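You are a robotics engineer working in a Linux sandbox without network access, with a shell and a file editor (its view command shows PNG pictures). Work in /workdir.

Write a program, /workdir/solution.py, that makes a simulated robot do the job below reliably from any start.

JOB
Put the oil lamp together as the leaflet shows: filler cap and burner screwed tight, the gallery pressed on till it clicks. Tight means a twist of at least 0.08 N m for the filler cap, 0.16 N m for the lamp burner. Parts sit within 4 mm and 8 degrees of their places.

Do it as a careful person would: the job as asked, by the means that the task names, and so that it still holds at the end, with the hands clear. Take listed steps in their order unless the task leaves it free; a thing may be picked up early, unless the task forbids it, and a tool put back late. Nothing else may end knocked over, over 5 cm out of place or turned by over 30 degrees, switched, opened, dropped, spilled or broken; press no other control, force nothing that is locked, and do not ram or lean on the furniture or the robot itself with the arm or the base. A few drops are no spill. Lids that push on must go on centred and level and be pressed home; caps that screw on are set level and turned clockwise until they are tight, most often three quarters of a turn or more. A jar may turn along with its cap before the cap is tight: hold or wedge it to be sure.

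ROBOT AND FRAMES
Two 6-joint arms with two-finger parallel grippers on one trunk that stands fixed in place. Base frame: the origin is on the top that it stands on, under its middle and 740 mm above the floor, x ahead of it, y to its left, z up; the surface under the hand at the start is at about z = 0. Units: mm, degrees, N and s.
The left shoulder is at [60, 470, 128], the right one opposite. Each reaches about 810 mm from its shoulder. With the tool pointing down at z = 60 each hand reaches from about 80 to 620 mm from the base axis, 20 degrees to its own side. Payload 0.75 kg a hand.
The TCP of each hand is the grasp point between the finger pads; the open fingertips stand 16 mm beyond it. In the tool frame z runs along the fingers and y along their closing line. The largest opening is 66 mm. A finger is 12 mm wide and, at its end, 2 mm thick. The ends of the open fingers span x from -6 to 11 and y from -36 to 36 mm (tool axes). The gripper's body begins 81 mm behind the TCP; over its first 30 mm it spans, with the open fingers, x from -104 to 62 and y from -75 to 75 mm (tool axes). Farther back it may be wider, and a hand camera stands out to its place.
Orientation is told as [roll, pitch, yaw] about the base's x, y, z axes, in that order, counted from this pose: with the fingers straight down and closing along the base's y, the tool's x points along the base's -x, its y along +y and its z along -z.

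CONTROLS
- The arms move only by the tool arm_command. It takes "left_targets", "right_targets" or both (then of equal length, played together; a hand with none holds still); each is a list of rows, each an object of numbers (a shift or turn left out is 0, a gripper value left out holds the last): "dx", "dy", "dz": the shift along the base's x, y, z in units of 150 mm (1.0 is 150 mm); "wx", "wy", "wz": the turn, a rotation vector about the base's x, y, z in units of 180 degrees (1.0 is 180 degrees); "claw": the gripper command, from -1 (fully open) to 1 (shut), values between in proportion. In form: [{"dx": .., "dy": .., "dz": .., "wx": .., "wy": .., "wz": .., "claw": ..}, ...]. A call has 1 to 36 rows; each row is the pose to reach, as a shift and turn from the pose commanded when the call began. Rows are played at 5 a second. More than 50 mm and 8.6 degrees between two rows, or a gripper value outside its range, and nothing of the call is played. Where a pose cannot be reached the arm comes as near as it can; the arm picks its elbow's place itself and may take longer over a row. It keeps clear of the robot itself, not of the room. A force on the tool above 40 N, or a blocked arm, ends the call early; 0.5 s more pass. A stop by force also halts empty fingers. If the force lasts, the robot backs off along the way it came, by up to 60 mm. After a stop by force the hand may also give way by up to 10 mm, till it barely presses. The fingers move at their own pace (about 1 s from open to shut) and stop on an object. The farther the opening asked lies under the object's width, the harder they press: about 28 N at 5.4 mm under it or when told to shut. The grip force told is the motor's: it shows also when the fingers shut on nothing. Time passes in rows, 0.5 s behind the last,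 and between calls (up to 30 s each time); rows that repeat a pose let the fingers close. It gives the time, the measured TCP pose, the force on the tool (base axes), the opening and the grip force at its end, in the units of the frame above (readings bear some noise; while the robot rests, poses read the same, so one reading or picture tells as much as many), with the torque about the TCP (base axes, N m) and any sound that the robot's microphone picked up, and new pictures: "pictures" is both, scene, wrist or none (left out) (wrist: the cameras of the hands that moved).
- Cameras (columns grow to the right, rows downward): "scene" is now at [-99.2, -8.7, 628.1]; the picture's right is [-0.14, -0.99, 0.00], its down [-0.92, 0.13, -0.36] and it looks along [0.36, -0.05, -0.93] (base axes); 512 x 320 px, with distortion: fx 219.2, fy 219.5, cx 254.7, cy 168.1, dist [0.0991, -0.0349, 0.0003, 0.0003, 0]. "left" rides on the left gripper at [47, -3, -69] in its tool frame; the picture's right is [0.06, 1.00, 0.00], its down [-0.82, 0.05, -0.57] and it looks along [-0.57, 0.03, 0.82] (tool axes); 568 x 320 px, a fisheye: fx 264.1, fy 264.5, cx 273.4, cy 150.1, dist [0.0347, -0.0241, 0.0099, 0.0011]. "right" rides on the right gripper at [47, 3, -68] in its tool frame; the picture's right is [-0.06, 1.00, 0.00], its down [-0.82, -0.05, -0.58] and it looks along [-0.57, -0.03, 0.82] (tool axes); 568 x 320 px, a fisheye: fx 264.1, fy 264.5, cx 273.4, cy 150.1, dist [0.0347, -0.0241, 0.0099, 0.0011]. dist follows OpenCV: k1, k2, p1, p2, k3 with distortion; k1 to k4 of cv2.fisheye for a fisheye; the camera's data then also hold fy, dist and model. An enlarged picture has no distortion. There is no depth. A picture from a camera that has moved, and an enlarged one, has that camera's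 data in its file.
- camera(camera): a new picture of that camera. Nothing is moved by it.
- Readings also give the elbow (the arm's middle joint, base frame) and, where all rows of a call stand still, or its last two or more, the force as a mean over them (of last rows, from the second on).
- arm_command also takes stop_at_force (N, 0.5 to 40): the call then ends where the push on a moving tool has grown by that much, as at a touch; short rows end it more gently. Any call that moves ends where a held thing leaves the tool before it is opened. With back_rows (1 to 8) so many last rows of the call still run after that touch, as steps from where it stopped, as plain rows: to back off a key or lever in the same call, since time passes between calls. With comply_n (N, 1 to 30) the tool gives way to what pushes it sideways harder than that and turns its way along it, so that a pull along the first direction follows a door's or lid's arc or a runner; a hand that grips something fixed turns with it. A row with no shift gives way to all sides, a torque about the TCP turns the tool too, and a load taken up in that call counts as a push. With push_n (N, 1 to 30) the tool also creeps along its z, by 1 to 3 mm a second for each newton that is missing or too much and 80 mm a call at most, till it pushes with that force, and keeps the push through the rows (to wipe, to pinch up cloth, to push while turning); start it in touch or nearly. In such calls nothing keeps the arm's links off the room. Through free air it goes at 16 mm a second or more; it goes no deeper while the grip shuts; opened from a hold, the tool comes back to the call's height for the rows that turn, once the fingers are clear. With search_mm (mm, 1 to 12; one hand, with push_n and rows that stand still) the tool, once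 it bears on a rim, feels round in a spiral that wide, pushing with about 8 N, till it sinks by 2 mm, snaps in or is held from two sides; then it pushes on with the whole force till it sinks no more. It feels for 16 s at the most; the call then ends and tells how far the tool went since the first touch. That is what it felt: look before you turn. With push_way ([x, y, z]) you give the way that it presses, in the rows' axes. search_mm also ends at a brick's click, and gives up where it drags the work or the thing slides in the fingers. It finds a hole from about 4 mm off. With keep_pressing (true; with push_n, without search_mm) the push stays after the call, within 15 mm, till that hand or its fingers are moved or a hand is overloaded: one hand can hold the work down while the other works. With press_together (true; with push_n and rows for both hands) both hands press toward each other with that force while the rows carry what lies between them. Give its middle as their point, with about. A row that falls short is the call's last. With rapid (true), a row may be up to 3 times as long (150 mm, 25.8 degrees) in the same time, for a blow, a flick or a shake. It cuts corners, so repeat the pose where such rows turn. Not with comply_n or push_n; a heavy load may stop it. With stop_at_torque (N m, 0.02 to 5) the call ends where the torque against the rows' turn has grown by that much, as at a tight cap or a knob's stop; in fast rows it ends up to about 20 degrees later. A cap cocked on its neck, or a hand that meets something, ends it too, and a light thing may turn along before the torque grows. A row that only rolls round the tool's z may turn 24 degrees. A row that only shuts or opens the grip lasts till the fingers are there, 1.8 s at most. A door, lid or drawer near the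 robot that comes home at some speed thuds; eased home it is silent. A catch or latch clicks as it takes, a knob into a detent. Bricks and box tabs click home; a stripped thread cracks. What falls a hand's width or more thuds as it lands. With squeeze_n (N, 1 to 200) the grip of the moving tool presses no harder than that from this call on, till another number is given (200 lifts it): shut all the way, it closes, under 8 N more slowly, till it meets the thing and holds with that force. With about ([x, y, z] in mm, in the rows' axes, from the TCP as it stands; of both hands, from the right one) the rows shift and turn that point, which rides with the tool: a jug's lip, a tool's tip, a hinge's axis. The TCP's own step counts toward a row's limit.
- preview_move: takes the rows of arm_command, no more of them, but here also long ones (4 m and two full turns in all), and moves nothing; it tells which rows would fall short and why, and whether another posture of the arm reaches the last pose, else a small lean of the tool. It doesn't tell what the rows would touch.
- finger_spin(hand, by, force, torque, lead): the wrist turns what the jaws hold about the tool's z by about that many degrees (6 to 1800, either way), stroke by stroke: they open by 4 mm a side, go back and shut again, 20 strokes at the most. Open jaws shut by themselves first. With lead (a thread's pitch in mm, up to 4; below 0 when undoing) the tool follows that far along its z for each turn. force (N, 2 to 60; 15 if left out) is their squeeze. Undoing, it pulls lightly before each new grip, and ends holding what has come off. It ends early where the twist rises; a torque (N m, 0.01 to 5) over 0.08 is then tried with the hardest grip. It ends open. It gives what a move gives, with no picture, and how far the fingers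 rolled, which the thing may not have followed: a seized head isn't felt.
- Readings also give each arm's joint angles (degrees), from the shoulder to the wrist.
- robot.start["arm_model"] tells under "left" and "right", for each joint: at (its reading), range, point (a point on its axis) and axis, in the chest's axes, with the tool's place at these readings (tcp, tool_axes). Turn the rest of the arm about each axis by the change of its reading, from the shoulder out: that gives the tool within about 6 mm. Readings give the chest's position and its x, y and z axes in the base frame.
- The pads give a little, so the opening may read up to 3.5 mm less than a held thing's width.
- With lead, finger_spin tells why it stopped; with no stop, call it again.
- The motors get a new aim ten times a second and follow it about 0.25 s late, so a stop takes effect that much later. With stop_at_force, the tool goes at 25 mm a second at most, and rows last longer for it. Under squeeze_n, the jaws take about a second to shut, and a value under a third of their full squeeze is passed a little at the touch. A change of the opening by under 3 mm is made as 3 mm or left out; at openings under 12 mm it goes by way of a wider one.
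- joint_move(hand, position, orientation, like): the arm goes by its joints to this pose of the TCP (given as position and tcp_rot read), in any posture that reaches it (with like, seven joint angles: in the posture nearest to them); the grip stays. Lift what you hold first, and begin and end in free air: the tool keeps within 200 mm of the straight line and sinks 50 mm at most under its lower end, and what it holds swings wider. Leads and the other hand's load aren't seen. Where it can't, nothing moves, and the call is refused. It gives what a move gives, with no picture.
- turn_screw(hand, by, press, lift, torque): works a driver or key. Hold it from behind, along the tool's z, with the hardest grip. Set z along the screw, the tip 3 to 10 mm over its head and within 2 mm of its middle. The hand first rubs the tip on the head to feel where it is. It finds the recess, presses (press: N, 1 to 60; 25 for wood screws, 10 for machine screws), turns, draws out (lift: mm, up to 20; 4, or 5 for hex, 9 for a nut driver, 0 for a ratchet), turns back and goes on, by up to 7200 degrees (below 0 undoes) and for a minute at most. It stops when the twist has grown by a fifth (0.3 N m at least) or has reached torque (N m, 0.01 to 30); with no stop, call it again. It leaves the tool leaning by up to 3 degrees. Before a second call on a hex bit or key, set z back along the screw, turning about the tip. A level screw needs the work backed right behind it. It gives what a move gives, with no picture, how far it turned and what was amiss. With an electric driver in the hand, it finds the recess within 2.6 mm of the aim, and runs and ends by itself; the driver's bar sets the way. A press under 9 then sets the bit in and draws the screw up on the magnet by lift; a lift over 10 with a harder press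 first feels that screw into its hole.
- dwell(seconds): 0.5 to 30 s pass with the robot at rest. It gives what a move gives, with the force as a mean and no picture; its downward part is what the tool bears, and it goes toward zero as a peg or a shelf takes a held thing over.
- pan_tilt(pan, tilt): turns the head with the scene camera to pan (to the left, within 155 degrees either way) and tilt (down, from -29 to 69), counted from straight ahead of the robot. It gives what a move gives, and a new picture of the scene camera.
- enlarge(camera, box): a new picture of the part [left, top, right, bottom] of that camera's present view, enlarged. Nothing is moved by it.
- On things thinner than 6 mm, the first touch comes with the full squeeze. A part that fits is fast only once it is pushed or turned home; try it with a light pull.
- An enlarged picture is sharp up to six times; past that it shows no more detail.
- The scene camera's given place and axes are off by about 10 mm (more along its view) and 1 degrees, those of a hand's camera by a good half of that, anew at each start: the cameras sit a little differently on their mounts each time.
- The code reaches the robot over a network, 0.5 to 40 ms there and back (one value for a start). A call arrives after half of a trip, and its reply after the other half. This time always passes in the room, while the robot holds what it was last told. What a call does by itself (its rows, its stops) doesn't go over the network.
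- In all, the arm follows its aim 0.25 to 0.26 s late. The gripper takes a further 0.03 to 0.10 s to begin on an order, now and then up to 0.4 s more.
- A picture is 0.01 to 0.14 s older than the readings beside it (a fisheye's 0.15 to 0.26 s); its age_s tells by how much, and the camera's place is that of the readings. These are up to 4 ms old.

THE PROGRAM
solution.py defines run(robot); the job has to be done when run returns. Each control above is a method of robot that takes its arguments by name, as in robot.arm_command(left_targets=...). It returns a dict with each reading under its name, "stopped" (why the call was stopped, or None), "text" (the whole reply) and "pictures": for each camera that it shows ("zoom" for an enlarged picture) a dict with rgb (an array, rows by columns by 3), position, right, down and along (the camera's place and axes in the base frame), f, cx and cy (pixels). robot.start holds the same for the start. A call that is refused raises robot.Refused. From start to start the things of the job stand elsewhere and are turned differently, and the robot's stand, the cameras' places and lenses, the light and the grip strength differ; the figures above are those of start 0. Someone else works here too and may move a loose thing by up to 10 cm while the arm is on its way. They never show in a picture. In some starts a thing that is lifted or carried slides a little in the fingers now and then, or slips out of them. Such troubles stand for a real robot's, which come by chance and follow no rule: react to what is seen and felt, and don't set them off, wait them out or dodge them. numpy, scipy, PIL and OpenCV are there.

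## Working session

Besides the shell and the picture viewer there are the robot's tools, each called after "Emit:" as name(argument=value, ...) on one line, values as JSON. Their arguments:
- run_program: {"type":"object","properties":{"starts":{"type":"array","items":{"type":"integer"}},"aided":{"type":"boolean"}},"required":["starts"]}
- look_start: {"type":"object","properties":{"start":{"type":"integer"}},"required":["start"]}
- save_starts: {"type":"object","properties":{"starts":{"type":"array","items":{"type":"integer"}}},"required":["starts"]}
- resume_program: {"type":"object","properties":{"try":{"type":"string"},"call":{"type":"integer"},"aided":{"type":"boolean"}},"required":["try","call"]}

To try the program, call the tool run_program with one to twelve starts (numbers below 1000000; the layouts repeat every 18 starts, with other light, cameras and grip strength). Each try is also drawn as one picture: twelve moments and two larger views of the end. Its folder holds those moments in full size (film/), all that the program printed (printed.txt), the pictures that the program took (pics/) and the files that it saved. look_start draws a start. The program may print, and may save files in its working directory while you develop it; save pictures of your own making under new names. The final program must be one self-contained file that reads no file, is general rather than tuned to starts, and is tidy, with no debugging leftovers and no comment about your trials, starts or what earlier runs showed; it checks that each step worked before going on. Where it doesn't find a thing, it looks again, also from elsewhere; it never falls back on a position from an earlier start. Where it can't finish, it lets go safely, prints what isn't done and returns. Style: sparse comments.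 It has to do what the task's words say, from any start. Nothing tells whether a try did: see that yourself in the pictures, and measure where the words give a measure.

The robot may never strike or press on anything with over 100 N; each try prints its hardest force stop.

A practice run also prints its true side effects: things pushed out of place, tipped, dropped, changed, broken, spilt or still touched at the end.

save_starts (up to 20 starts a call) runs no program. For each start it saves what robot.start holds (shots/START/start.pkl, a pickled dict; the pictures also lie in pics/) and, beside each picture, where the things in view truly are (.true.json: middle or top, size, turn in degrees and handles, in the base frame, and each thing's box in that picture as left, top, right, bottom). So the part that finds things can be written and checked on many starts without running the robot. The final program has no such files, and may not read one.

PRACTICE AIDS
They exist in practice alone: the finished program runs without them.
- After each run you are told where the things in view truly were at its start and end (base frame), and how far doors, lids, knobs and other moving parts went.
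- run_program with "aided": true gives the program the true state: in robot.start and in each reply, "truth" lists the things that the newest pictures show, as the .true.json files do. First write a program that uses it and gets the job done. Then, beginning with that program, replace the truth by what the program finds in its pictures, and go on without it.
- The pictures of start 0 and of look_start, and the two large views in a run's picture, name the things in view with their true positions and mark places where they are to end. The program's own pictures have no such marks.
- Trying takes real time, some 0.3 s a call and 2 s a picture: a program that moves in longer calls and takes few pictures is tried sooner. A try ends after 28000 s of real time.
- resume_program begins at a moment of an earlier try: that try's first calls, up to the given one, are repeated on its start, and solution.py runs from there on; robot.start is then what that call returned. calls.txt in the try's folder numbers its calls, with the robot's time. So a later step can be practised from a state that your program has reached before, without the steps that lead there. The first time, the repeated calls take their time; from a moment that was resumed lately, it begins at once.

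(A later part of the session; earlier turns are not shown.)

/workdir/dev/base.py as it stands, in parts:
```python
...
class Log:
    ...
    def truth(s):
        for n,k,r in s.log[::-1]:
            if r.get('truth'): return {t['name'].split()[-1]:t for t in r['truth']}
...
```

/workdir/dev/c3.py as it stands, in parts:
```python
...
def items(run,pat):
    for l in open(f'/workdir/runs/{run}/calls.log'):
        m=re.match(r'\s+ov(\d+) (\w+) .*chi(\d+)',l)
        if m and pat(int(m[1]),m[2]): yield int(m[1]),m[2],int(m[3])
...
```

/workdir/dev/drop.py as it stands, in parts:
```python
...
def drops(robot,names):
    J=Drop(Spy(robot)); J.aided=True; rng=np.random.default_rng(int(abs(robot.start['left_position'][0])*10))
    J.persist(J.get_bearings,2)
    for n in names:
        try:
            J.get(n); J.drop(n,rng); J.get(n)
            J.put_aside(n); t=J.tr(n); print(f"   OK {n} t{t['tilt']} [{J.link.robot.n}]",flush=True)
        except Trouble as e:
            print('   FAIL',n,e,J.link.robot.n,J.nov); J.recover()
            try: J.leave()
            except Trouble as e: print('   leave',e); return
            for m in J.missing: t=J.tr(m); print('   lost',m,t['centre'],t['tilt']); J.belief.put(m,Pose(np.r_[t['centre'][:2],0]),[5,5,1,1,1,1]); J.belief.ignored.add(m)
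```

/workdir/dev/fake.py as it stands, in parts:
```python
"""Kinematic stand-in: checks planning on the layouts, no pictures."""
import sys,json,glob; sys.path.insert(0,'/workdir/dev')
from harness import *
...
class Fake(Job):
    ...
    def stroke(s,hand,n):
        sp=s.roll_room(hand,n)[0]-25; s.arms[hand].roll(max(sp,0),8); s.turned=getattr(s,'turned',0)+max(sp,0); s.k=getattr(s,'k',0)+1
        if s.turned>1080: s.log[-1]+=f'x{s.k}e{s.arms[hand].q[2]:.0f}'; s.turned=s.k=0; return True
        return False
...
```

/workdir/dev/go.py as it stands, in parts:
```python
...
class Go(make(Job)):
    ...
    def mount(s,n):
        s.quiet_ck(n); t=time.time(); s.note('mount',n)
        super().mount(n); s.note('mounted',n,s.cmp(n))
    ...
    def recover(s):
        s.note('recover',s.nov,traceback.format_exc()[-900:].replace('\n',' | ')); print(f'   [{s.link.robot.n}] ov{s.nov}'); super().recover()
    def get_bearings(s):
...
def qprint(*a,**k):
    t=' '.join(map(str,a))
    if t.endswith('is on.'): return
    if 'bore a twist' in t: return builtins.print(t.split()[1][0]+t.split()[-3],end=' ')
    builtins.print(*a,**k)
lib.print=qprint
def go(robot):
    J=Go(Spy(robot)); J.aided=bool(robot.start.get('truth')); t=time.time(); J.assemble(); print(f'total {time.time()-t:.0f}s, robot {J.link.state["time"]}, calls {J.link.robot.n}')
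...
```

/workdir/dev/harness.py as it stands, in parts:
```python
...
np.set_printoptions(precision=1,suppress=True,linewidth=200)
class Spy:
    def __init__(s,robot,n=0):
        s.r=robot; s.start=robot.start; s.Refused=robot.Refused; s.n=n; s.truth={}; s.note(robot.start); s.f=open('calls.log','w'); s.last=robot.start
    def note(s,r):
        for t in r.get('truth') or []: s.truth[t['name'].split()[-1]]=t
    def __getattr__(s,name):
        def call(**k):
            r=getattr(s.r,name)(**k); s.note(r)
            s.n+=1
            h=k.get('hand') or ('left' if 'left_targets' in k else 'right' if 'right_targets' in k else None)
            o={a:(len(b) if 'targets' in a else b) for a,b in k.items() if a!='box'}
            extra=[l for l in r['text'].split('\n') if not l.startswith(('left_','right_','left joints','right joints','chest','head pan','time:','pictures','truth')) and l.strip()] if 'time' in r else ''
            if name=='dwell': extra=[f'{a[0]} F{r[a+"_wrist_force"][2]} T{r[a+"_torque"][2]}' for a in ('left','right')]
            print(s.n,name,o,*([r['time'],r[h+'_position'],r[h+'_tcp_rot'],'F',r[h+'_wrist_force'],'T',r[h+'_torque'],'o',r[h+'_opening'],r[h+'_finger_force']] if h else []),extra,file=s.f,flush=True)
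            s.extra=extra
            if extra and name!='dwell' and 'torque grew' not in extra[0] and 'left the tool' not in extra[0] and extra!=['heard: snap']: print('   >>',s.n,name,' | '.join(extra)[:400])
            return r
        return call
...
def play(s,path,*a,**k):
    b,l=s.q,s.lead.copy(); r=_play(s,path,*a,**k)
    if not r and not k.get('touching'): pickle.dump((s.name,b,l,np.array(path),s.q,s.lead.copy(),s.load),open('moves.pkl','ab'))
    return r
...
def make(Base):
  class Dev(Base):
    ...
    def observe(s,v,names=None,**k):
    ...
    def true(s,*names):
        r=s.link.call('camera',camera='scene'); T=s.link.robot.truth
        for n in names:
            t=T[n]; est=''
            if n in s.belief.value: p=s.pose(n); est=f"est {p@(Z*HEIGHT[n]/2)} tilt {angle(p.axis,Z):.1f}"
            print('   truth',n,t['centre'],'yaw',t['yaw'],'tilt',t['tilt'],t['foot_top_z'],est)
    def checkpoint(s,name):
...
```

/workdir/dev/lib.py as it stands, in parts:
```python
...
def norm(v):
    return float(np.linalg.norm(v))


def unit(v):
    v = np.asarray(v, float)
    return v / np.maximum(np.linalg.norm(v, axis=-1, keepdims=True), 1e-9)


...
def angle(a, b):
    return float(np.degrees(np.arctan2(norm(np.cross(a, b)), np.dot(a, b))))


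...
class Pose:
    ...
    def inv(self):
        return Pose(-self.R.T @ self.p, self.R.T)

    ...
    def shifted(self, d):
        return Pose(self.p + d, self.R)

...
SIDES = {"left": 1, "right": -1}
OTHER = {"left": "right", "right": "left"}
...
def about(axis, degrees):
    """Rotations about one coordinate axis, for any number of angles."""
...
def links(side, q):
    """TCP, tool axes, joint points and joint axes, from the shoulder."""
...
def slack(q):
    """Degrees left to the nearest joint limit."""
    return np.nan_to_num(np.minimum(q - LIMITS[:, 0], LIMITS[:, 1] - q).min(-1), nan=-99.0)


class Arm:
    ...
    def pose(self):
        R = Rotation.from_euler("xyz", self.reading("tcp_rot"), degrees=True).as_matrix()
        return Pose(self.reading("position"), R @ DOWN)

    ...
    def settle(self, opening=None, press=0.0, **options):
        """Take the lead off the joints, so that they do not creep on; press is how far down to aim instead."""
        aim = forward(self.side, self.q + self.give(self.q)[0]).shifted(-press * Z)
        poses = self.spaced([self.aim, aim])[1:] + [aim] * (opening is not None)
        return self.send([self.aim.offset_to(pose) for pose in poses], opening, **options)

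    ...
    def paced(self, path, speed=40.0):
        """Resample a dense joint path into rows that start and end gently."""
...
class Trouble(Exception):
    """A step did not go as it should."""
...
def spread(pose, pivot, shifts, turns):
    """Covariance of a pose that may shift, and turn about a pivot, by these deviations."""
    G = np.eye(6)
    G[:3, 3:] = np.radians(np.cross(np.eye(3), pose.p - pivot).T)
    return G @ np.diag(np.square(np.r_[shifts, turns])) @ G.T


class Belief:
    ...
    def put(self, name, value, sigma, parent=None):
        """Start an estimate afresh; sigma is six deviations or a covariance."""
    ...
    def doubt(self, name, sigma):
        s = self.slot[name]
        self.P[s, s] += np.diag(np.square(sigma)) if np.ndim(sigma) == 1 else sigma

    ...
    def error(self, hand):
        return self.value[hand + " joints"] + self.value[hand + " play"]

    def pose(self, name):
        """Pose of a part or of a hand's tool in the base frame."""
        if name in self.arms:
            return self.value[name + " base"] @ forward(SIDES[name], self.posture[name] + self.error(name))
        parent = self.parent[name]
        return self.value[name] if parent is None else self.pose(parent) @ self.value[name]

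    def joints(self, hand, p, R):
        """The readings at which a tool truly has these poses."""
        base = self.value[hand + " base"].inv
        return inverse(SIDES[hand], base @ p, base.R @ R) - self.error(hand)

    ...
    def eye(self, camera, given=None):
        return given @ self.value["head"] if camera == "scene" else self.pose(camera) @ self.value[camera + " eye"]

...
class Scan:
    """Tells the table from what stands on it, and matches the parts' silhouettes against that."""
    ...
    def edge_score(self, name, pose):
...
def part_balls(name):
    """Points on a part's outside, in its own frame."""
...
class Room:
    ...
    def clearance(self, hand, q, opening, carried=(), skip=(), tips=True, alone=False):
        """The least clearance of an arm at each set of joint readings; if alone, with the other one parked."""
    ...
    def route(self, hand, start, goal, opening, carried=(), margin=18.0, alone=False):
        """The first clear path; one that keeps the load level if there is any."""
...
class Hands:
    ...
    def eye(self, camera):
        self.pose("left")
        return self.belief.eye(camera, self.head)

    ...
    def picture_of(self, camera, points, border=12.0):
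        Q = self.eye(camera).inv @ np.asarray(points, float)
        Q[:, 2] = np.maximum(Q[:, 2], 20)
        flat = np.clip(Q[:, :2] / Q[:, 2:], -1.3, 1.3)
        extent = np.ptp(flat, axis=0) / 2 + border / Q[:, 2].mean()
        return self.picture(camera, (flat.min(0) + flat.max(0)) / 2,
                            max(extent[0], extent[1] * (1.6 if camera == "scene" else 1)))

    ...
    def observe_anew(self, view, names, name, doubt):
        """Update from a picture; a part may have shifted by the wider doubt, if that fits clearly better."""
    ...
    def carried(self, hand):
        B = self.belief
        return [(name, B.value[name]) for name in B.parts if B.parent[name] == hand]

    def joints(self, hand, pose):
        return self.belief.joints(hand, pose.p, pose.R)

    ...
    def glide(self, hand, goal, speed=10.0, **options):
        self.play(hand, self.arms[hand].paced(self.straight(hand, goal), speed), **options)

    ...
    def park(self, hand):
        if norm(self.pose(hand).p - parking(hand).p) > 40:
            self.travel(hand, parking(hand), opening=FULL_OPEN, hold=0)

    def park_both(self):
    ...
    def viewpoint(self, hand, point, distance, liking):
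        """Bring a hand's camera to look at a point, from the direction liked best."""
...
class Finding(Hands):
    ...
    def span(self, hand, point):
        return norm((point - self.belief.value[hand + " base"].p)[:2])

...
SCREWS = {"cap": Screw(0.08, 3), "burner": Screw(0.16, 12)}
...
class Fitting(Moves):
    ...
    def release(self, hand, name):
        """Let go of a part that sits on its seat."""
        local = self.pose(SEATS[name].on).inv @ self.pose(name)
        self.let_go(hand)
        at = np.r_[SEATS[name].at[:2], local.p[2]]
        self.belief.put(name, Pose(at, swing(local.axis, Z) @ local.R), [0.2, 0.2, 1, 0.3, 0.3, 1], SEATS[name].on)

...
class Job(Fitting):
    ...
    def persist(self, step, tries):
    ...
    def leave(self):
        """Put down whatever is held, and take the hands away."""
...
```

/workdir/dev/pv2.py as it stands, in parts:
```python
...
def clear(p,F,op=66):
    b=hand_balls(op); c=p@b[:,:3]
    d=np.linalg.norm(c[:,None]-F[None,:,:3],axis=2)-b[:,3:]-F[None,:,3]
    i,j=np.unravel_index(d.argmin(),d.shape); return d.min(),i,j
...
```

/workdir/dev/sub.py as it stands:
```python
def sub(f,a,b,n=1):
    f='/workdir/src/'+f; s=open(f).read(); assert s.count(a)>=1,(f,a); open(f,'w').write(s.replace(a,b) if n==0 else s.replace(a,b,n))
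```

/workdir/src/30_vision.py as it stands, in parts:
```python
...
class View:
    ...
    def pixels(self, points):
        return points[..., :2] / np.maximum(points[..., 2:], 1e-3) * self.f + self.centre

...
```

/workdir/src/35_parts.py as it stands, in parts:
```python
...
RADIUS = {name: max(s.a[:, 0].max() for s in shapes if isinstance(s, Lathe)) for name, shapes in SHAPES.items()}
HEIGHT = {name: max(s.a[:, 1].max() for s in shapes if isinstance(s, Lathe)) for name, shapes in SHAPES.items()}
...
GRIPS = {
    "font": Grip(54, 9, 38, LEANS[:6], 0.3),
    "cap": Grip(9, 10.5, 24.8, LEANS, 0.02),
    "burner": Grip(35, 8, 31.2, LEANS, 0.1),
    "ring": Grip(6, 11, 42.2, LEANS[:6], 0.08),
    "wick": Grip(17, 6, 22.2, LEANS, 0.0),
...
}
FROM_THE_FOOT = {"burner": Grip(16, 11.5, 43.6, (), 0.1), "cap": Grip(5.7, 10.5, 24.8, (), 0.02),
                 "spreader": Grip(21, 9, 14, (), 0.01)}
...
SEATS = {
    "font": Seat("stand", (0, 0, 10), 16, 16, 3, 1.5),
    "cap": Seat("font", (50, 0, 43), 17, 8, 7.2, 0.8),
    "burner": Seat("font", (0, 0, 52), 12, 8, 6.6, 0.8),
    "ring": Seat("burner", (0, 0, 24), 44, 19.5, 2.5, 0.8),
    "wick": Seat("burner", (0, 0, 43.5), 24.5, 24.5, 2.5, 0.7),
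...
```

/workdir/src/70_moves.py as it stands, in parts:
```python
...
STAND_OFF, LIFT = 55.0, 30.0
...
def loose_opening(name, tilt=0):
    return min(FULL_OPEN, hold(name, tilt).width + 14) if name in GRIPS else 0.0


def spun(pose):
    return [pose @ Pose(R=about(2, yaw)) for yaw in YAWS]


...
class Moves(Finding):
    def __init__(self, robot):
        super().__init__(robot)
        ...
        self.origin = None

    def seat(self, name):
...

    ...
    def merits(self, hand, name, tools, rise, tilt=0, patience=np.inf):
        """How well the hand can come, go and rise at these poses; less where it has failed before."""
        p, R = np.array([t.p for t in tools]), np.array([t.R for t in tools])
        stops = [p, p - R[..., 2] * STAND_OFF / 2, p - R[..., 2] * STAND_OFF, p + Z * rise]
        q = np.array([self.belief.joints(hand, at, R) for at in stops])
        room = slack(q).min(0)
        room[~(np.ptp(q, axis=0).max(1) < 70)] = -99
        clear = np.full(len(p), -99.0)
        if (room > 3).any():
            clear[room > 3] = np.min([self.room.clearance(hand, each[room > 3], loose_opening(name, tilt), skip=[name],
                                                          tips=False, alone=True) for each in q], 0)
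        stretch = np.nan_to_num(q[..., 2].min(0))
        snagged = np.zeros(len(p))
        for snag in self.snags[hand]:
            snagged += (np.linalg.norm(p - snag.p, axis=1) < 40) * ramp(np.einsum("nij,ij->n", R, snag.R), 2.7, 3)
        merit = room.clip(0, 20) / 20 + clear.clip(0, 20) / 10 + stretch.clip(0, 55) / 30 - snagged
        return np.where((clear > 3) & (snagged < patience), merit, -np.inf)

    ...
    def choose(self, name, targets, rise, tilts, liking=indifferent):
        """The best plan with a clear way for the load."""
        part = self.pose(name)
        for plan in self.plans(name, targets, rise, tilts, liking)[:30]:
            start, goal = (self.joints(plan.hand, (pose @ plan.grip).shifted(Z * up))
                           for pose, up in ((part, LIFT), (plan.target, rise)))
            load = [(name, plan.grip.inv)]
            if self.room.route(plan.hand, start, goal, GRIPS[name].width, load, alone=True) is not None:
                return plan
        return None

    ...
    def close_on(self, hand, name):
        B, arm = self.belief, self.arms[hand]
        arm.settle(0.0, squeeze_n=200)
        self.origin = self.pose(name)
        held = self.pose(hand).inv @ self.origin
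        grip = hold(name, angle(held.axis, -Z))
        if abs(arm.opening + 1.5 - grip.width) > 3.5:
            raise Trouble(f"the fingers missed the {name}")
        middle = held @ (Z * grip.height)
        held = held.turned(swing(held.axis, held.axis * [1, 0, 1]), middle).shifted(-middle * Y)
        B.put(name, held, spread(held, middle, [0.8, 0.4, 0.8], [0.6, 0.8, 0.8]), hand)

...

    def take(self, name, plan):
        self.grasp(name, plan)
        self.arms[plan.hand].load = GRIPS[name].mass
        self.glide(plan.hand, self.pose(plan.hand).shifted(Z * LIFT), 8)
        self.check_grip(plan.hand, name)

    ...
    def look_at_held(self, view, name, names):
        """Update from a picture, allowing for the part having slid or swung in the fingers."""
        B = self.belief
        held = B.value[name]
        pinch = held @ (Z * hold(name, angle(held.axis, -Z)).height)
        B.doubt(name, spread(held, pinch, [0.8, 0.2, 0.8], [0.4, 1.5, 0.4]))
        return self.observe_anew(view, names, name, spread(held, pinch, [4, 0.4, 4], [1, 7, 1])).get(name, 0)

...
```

View /workdir/pics/a.png

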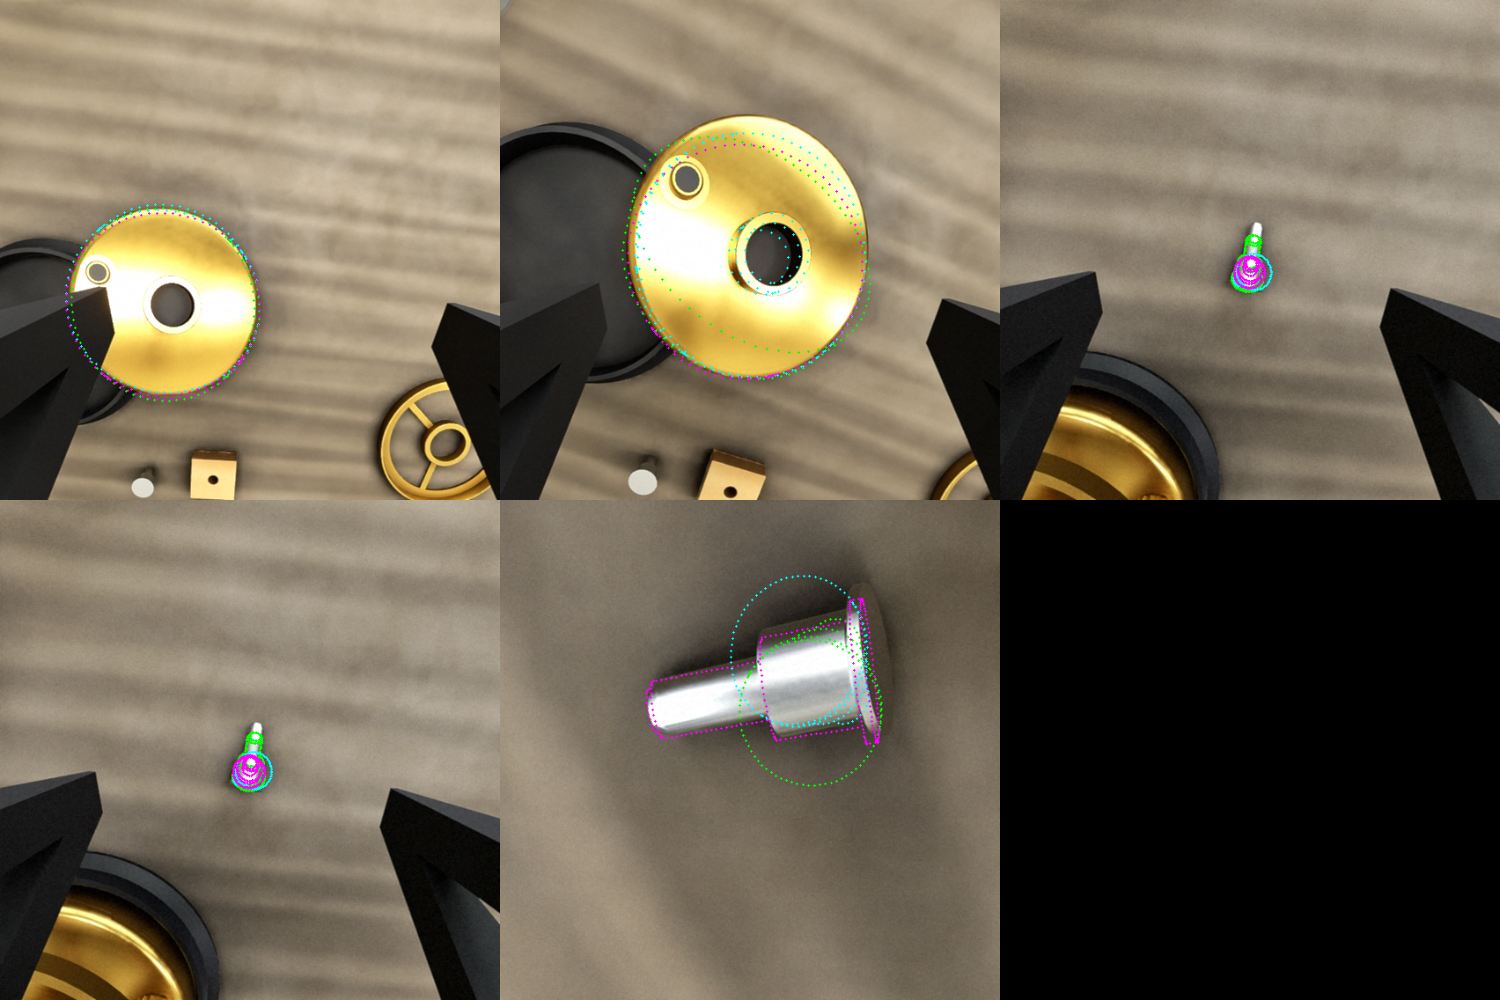

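```bash
cd /workdir/dev && cat > /tmp/e4.py <<'EOF'
import sys; sys.path.insert(0,'/workdir/dev')
from sub import sub
# cocked spreader
sub('35_parts.py','''FROM_THE_FOOT =''','''# Degrees by which a part may sit cocked between the pads; the spreader is held by a thin disc.
SWAY = {name: 6.0 if name == "spreader" else 0.6 for name in GRIPS}
FROM_THE_FOOT =''')
sub('70_moves.py','''[0.8, 0.4, 0.8], [0.6, 0.8, 0.8]), hand)''','''[0.8, 0.4, 0.8], [SWAY[name], 0.8, 0.8]), hand)''')
sub('70_moves.py','''        B.doubt(name, spread(held, pinch, [0.8, 0.2, 0.8], [0.4, 1.5, 0.4]))
        return self.observe_anew(view, names, name, spread(held, pinch, [4, 0.4, 4], [1, 7, 1])).get(name, 0)''',
'''        B.doubt(name, spread(held, pinch, [0.8, 0.2, 0.8], [0.2 + SWAY[name] / 3, 1.5, 0.4]))
        return self.observe_anew(view, names, name, spread(held, pinch, [4, 0.4, 4], [2 + SWAY[name], 7, 1])).get(name, 0)''')
# lift clear of whatever it lies on
sub('70_moves.py','''        self.glide(plan.hand, self.pose(plan.hand).shifted(Z * LIFT), 8)
''','''        self.glide(plan.hand, self.pose(plan.hand).shifted(Z * self.lift(name)), 8)
''')
sub('70_moves.py','''    def take(self, name, plan):''','''    def lift(self, name):
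        """How far a part has to rise to be clear of the table and of all that it lies on or round."""
        points = self.pose(name) @ part_balls(name)[:, :3]
        middle = points.mean(0)
        width = np.linalg.norm((points - middle)[:, :2], axis=1).max()
        tops = [(self.pose(other) @ (Z * HEIGHT[other]))[2] for other in self.belief.parts
                if other != name and norm((self.pose(other).p - middle)[:2]) < RADIUS[other] + width - 3]
        return max([LIFT] + [top + 10 - points[:, 2].min() for top in tops])

    def take(self, name, plan):''')
sub('70_moves.py','''for pose, up in ((part, LIFT), (plan.target, rise)))''','''for pose, up in ((part, self.lift(name)), (plan.target, rise)))''')
sub('70_moves.py','''            clear[room > 3] = np.min([self.room.clearance(hand, each[room > 3], loose_opening(name, tilt), skip=[name],
                                                          tips=False, alone=True) for each in q], 0)
''','''            clear[room > 3] = np.min([self.room.clearance(hand, each[room > 3], loose_opening(name, tilt), skip=[name],
                                                          tips=False, alone=True) for each in q], 0)
''')
EOF
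python3 /tmp/e4.py; cat > drop2.py <<'EOF'
from go import *
class Drop(Go):
    nd=0; todo=()
    def tr(s,n):
        s.link.call('camera',camera='scene'); return s.link.robot.truth[n]
    def screw(s,n):
        h=s.belief.parent[n]
        if h not in SIDES: return 'left'
        if n=='cap': s.release(h,n); return h
        s.stroke(h,n); s.belief.ignored.add('cap'); s.belief.marked.discard('font'); s.release(h,n); return h
    def check_seat(s,h,n):
        if n in SCREWS: s.belief.put(n,s.belief.value[n],[.3,.3,.5,.2,.2,1],SEATS[n].on)
        else: super().check_seat(h,n)
    def insert(s,n):
        if n in s.todo and time.time()<s.end:
            s.todo.remove(n); s.drop(n)
        super().insert(n)
    def drop(s,n):
        h=s.belief.parent[n]; a=s.arms[h]; grip=s.belief.value[n].inv; s.park(OTHER[h])
        for tg in sorted(spun(s.seat(n)),key=lambda tg:np.nan_to_num(np.abs(s.joints(h,(tg@grip).shifted(Z*(SEATS[n].clear+20)))-a.q).max(),nan=999)):
            g=s.joints(h,(tg@grip).shifted(Z*(SEATS[n].clear+20)))
            path=s.room.route(h,a.q,g,a.opening,s.carried(h)) if slack(g)>2 else None
            if path is not None: break
        rows=a.paced(path,26); T=links(a.side,rows+s.belief.error(h)); pts=s.belief.value[h+' base']@(T[0]+T[1]@s.belief.value[n].p)
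        d=np.linalg.norm((pts-s.pose('stand').p)[:,:2],axis=1); want=s.rng.uniform(25,75+.7*RADIUS[n])
        k=int(np.argmax(d<want)) if (d<want).any() else len(d)-1
        a.play(rows[:max(k,1)],hold=0); 
        a.play(rows[max(k-1,0):k+1],hold=0,opening=66); p=s.pose(n); a.settle(66); s.link.call('dwell',seconds=2); a.settle(0.0)
        t=s.tr(n); st=s.link.robot.truth['stand']['centre']
        print(f"DROP {n} d{d[k]:.0f} z{p.p[2]:.0f} -> r{norm(np.subtract(t['centre'],st)[:2]):.0f} t{t['tilt']} z{t['foot_top_z']} [{s.link.robot.n}]",flush=True)
        s.dropped=n
        raise Trouble('dropped')
    def locate(s,near=(),fallen=False):
        n=getattr(s,'dropped',None); s.dropped=None
        if n and s.oracle: s.capture(n)
        super().locate([s.belief.last_seen[m] for m in s.missing if m in s.belief.last_seen] if near else (),fallen)
    def capture(s,n):
        B=s.belief; s.park_both(); t=s.tr(n); T=s.link.robot.truth
        off=(s.pose('stand').p-T['stand']['centre'])*[1,1,0]; c=t['centre']+off; s.nd+=1; data=[]; seen=[]
        def keep(v):
            o=copy.copy(v); del o.layers,o.tint; o._grain=None; o._blurred={}; s.pose('left'); data.append((o,s.belief.eye(v.camera,v.given),{m:s.pose(m) for m in B.parts},dict(B.value),dict(B.parent),dict(B.slot),B.P.copy(),dict(B.posture),(B.mount,set(B.marked),set(B.ignored)),{a:b for a,b in s.link.state.items() if a!='pictures'}))
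        keep(s.picture_of('scene',[B.last_seen[n]+Z*30],150))
        zooms=[]
        for k in range(3):
            for h in sorted(SIDES,key=lambda h:s.span(h,c)):
                s.park(OTHER[h])
                if s.viewpoint(h,c,200+RADIUS[n],lambda g:np.where(g[:,2]<-.6,-g[:,2]*(1 if seen else 3)+2*np.min([np.linalg.norm(g-o,axis=1) for o in seen or [0*Z]],0),-99)):
                    seen.append(unit(c-s.eye(h).p)); v=s.picture_of(h,[c+s.rng.normal(size=3)*[20,20,0]],140); s.observe(v); keep(v)
                    v=s.picture_of(h,[c],np.hypot(RADIUS[n],HEIGHT[n]/2)+25); keep(v); zooms.append((v,s.eye(h))); break
        def score(p): return sum(Scan.edge_score(type('S',(),dict(eye=e,view=v,pixels=lambda q,P,v=v,e=e:v.pixels(e.inv@P)))(),n,p) for v,e in zooms)
        mk=lambda hd,dx=0: Pose(c+dx,about(2,hd)@about(1,t['tilt']))@Pose(-Z*HEIGHT[n]/2)
        hds=range(0,360,10) if t['tilt']>2 else [0]
        best=None; v=zooms[-1][0]; val,P0=dict(B.value),B.P.copy()
        for hd in sorted(hds,key=lambda hd:-max(score(mk(hd,np.array(dx))) for dx in ([0,0,0],[2,0,0],[-2,0,0],[0,2,0],[0,-2,0])))[:4]:
            p=mk(hd); B.put(n,p,spread(p,c,[3,3,1.5] if n!='burner' else [5,5,4],[2,2,8])); sh=B.observe(v,[n]).get(n,0)
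            if best is None or sh>best[0]: best=sh,dict(B.value),B.P.copy()
            B.value,B.P=dict(val),P0.copy()
        _,B.value,B.P=best; B.marked.discard(n); s.observe(v); p=s.pose(n)
        if t['tilt']<1 and t['foot_top_z'][0]<1: B.put(n,Pose(p.p*[1,1,0]),[1,1,.01,.01,.01,.01])
        print(f'   oracle share {best[0]:.2f} t{angle(p.axis,Z):.0f}')
        pickle.dump((n,t,c,p,B.last_seen[n],data),open(f'drop{s.nd}_{n}.pkl','wb'))
def drops(robot,oracle=True,limit=1500):
    J=Drop(Spy(robot)); J.aided=True; J.oracle=oracle; J.rng=np.random.default_rng(int(abs(robot.start['left_position'][0])*10)); J.end=time.time()+limit
    J.todo=list(SEATS)
    J.persist(J.get_bearings,2)
    for n in SEATS:
        if time.time()>J.end: break
        try: J.mount(n)
        except Trouble as e:
            print('   FAIL',n,e,J.link.robot.n,J.nov); J.recover()
            try: J.leave()
            except Trouble as e: print('   leave',e); return
            if n in ('font','burner','gallery'): return
            for m in J.missing: t=J.tr(m); print('   lost',m,t['centre'],t['tilt']); J.belief.put(m,Pose(np.r_[t['centre'][:2],0]),[5,5,1,1,1,1]); J.belief.ignored.add(m); J.sheer[m]=2
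EOF
cd /workdir; python3 build.py; cat > solution.py <<'EOF'
import sys; sys.path.insert(0,'/workdir/dev')
from drop2 import *
def run(robot): drops(robot)
EOF
python3 - <<'EOF'
import re
s=open('/workdir/dev/go.py').read()
s=s.replace("print(f'   [{s.link.robot.n}] ov{s.nov}'); super().recover()","super().recover()").replace("    builtins.print(*a,**k)","    if 'dropped' in t: return\n    builtins.print(t.replace('Trying again: ',f'~[{SPY[0].n}] ').replace('; the commanded pose is now the measured one',''),flush=True)")
open('/workdir/dev/go.py','w').write(s)
s=open('/workdir/dev/harness.py').read()
s=s.replace("class Spy:\n    def __init__(s,robot,n=0):\n","SPY=[None]\nclass Spy:\n    def __init__(s,robot,n=0):\n        SPY[0]=s\n")
open('/workdir/dev/harness.py','w').write(s)
EOF
python3 -c "
import sys; sys.path.insert(0,'/workdir/dev'); import drop2"; timeout 200 python3 dev/fake.py 1 0 6 | cut -c1-200
```

```text
0 15s 1634 fon:L0 cap:R0x4e87 bur:R108 bur:R66 bur:L0x4e65 rin:L0 wic:R0 spr:R10 gal:R10+r0 chi:R30 sha:R60
6 13s 1818 fon:L0 cap:R0 cap:L0x5e85 bur:L108 bur:R66 bur:L0x5e64 rin:L0 wic:R40 spr:L30 gal:R30+l0 chi:L30 sha:R60
```

```bash
cd /workdir && ls && cat solution.py && wc -l src/*.py dev/*.py
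```

```text
__pycache__
build.py
dev
keep
pics
runs
shots
solution.py
src
start0
tab.py
import sys; sys.path.insert(0,'/workdir/dev')
from drop2 import *
def run(robot): drops(robot)
    83 src/10_geom.py
   206 src/20_arm.py
   159 src/30_vision.py
    63 src/35_parts.py
   273 src/40_belief.py
   240 src/45_scan.py
   190 src/50_room.py
   236 src/60_hands.py
   178 src/65_find.py
   296 src/70_moves.py
   204 src/75_fit.py
   170 src/80_job.py
    12 dev/an1.py
    22 dev/an10.py
    10 dev/an11.py
    11 dev/an12.py
    11 dev/an13.py
    17 dev/an2.py
     7 dev/an3.py
    50 dev/an4.py
    66 dev/an5.py
    36 dev/an6.py
    13 dev/an7.py
    11 dev/an8.py
    22 dev/an9.py
    88 dev/base.py
    15 dev/c1.py
    18 dev/c2.py
    12 dev/c3.py
    14 dev/d6.py
    13 dev/d7.py
    23 dev/det0.py
    23 dev/det1.py
    14 dev/det2.py
    11 dev/det3.py
    20 dev/det4.py
     9 dev/det5.py
    37 dev/drop.py
    74 dev/drop2.py
    20 dev/f1.py
     8 dev/f2.py
    14 dev/f3.py
    72 dev/fake.py
    77 dev/fitlib.py
    38 dev/go.py
    75 dev/harness.py
     5 dev/heads.py
  2298 dev/lib.py
    10 dev/log.py
    19 dev/m2.py
    17 dev/mont.py
    14 dev/off.py
    11 dev/prof.py
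    38 dev/pv.py
    40 dev/pv2.py
    27 dev/pv3.py
    19 dev/pv4.py
    42 dev/steps.py
     2 dev/sub.py
    23 dev/t1.py
    16 dev/t10.py
    14 dev/t9.py
  5856 total
```

```bash
cd /workdir && cat dev/drop2.py && cat dev/go.py
```

```text
from go import *
class Drop(Go):
    nd=0; todo=()
    def tr(s,n):
        s.link.call('camera',camera='scene'); return s.link.robot.truth[n]
    def screw(s,n):
        h=s.belief.parent[n]
        if h not in SIDES: return 'left'
        if n=='cap': s.release(h,n); return h
        s.stroke(h,n); s.belief.ignored.add('cap'); s.belief.marked.discard('font'); s.release(h,n); return h
    def check_seat(s,h,n):
        if n in SCREWS: s.belief.put(n,s.belief.value[n],[.3,.3,.5,.2,.2,1],SEATS[n].on)
        else: super().check_seat(h,n)
    def insert(s,n):
        if n in s.todo and time.time()<s.end:
            s.todo.remove(n); s.drop(n)
        super().insert(n)
    def drop(s,n):
        h=s.belief.parent[n]; a=s.arms[h]; grip=s.belief.value[n].inv; s.park(OTHER[h])
        for tg in sorted(spun(s.seat(n)),key=lambda tg:np.nan_to_num(np.abs(s.joints(h,(tg@grip).shifted(Z*(SEATS[n].clear+20)))-a.q).max(),nan=999)):
            g=s.joints(h,(tg@grip).shifted(Z*(SEATS[n].clear+20)))
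            path=s.room.route(h,a.q,g,a.opening,s.carried(h)) if slack(g)>2 else None
            if path is not None: break
        rows=a.paced(path,26); T=links(a.side,rows+s.belief.error(h)); pts=s.belief.value[h+' base']@(T[0]+T[1]@s.belief.value[n].p)
        d=np.linalg.norm((pts-s.pose('stand').p)[:,:2],axis=1); want=s.rng.uniform(25,75+.7*RADIUS[n])
        k=int(np.argmax(d<want)) if (d<want).any() else len(d)-1
        a.play(rows[:max(k,1)],hold=0); 
        a.play(rows[max(k-1,0):k+1],hold=0,opening=66); p=s.pose(n); a.settle(66); s.link.call('dwell',seconds=2); a.settle(0.0)
        t=s.tr(n); st=s.link.robot.truth['stand']['centre']
        print(f"DROP {n} d{d[k]:.0f} z{p.p[2]:.0f} -> r{norm(np.subtract(t['centre'],st)[:2]):.0f} t{t['tilt']} z{t['foot_top_z']} [{s.link.robot.n}]",flush=True)
        s.dropped=n
        raise Trouble('dropped')
    def locate(s,near=(),fallen=False):
        n=getattr(s,'dropped',None); s.dropped=None
        if n and s.oracle: s.capture(n)
        super().locate([s.belief.last_seen[m] for m in s.missing if m in s.belief.last_seen] if near else (),fallen)
    def capture(s,n):
        B=s.belief; s.park_both(); t=s.tr(n); T=s.link.robot.truth
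        off=(s.pose('stand').p-T['stand']['centre'])*[1,1,0]; c=t['centre']+off; s.nd+=1; data=[]; seen=[]
        def keep(v):
            o=copy.copy(v); del o.layers,o.tint; o._grain=None; o._blurred={}; s.pose('left'); data.append((o,s.belief.eye(v.camera,v.given),{m:s.pose(m) for m in B.parts},dict(B.value),dict(B.parent),dict(B.slot),B.P.copy(),dict(B.posture),(B.mount,set(B.marked),set(B.ignored)),{a:b for a,b in s.link.state.items() if a!='pictures'}))
        keep(s.picture_of('scene',[B.last_seen[n]+Z*30],150))
        zooms=[]
        for k in range(3):
            for h in sorted(SIDES,key=lambda h:s.span(h,c)):
                s.park(OTHER[h])
                if s.viewpoint(h,c,200+RADIUS[n],lambda g:np.where(g[:,2]<-.6,-g[:,2]*(1 if seen else 3)+2*np.min([np.linalg.norm(g-o,axis=1) for o in seen or [0*Z]],0),-99)):
                    seen.append(unit(c-s.eye(h).p)); v=s.picture_of(h,[c+s.rng.normal(size=3)*[20,20,0]],140); s.observe(v); keep(v)
                    v=s.picture_of(h,[c],np.hypot(RADIUS[n],HEIGHT[n]/2)+25); keep(v); zooms.append((v,s.eye(h))); break
        def score(p): return sum(Scan.edge_score(type('S',(),dict(eye=e,view=v,pixels=lambda q,P,v=v,e=e:v.pixels(e.inv@P)))(),n,p) for v,e in zooms)
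        mk=lambda hd,dx=0: Pose(c+dx,about(2,hd)@about(1,t['tilt']))@Pose(-Z*HEIGHT[n]/2)
        hds=range(0,360,10) if t['tilt']>2 else [0]
        best=None; v=zooms[-1][0]; val,P0=dict(B.value),B.P.copy()
        for hd in sorted(hds,key=lambda hd:-max(score(mk(hd,np.array(dx))) for dx in ([0,0,0],[2,0,0],[-2,0,0],[0,2,0],[0,-2,0])))[:4]:
            p=mk(hd); B.put(n,p,spread(p,c,[3,3,1.5] if n!='burner' else [5,5,4],[2,2,8])); sh=B.observe(v,[n]).get(n,0)
            if best is None or sh>best[0]: best=sh,dict(B.value),B.P.copy()
            B.value,B.P=dict(val),P0.copy()
        _,B.value,B.P=best; B.marked.discard(n); s.observe(v); p=s.pose(n)
        if t['tilt']<1 and t['foot_top_z'][0]<1: B.put(n,Pose(p.p*[1,1,0]),[1,1,.01,.01,.01,.01])
        print(f'   oracle share {best[0]:.2f} t{angle(p.axis,Z):.0f}')
        pickle.dump((n,t,c,p,B.last_seen[n],data),open(f'drop{s.nd}_{n}.pkl','wb'))
def drops(robot,oracle=True,limit=1500):
    J=Drop(Spy(robot)); J.aided=True; J.oracle=oracle; J.rng=np.random.default_rng(int(abs(robot.start['left_position'][0])*10)); J.end=time.time()+limit
    J.todo=list(SEATS)
    J.persist(J.get_bearings,2)
    for n in SEATS:
        if time.time()>J.end: break
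        try: J.mount(n)
        except Trouble as e:
            print('   FAIL',n,e,J.link.robot.n,J.nov); J.recover()
            try: J.leave()
            except Trouble as e: print('   leave',e); return
            if n in ('font','burner','gallery'): return
            for m in J.missing: t=J.tr(m); print('   lost',m,t['centre'],t['tilt']); J.belief.put(m,Pose(np.r_[t['centre'][:2],0]),[5,5,1,1,1,1]); J.belief.ignored.add(m); J.sheer[m]=2
from harness import *
import traceback
class Go(make(Job)):
    def note(s,*a): print('#',*a,file=s.link.robot.f,flush=True)
    def cmp(s,n):
        t=s.link.robot.truth.get(n)
        if not t or n not in s.belief.value or not s.aided: return ''
        return f"truth {t['centre']} t{t['tilt']} {t['foot_top_z']} est {s.pose(n)@(Z*HEIGHT[n]/2)}"
    def mount(s,n):
        s.quiet_ck(n); t=time.time(); s.note('mount',n)
        super().mount(n); s.note('mounted',n,s.cmp(n))
    def quiet_ck(s,name):
        spy=s.link.robot; s.link.robot=None
        pickle.dump((s.__dict__,spy.n,spy.truth),open(f'ck_{name}.pkl','wb')); s.link.robot=spy
    def grasp(s,n,plan):
        s.note('grasp',n,plan.hand,round(angle(plan.grip.axis,-Z))); super().grasp(n,plan)
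    def recover(s):
        s.note('recover',s.nov,traceback.format_exc()[-900:].replace('\n',' | ')); super().recover()
    def get_bearings(s):
        t=time.time(); super().get_bearings(); s.note('bearings')
        if s.aided: s.note('errs',{n[:3]:np.round((s.pose(n)@(Z*HEIGHT[n]/2)-s.link.robot.truth[n]['centre'])[:2]).tolist() for n in SHAPES})
    def look_at_joint(s,c,n):
        r=super().look_at_joint(c,n); s.note('joint',n,c,np.array(s.gap(n,s.seat(n))),s.cmp(n)); return r
import builtins
def qprint(*a,**k):
    t=' '.join(map(str,a))
    if t.endswith('is on.'): return
    if 'bore a twist' in t: return builtins.print(t.split()[1][0]+t.split()[-3],end=' ')
    if 'dropped' in t: return
    builtins.print(t.replace('Trying again: ',f'~[{SPY[0].n}] ').replace('; the commanded pose is now the measured one',''),flush=True)
lib.print=qprint
def go(robot):
    J=Go(Spy(robot)); J.aided=bool(robot.start.get('truth')); t=time.time(); J.assemble(); print(f'total {time.time()-t:.0f}s, robot {J.link.state["time"]}, calls {J.link.robot.n}')
def again(robot,path,names):
    J=Go.resume(robot,path); J.aided=bool(robot.start.get('truth'))
    try:
        for n in names: J.mount(n)
    finally: J.leave()
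```

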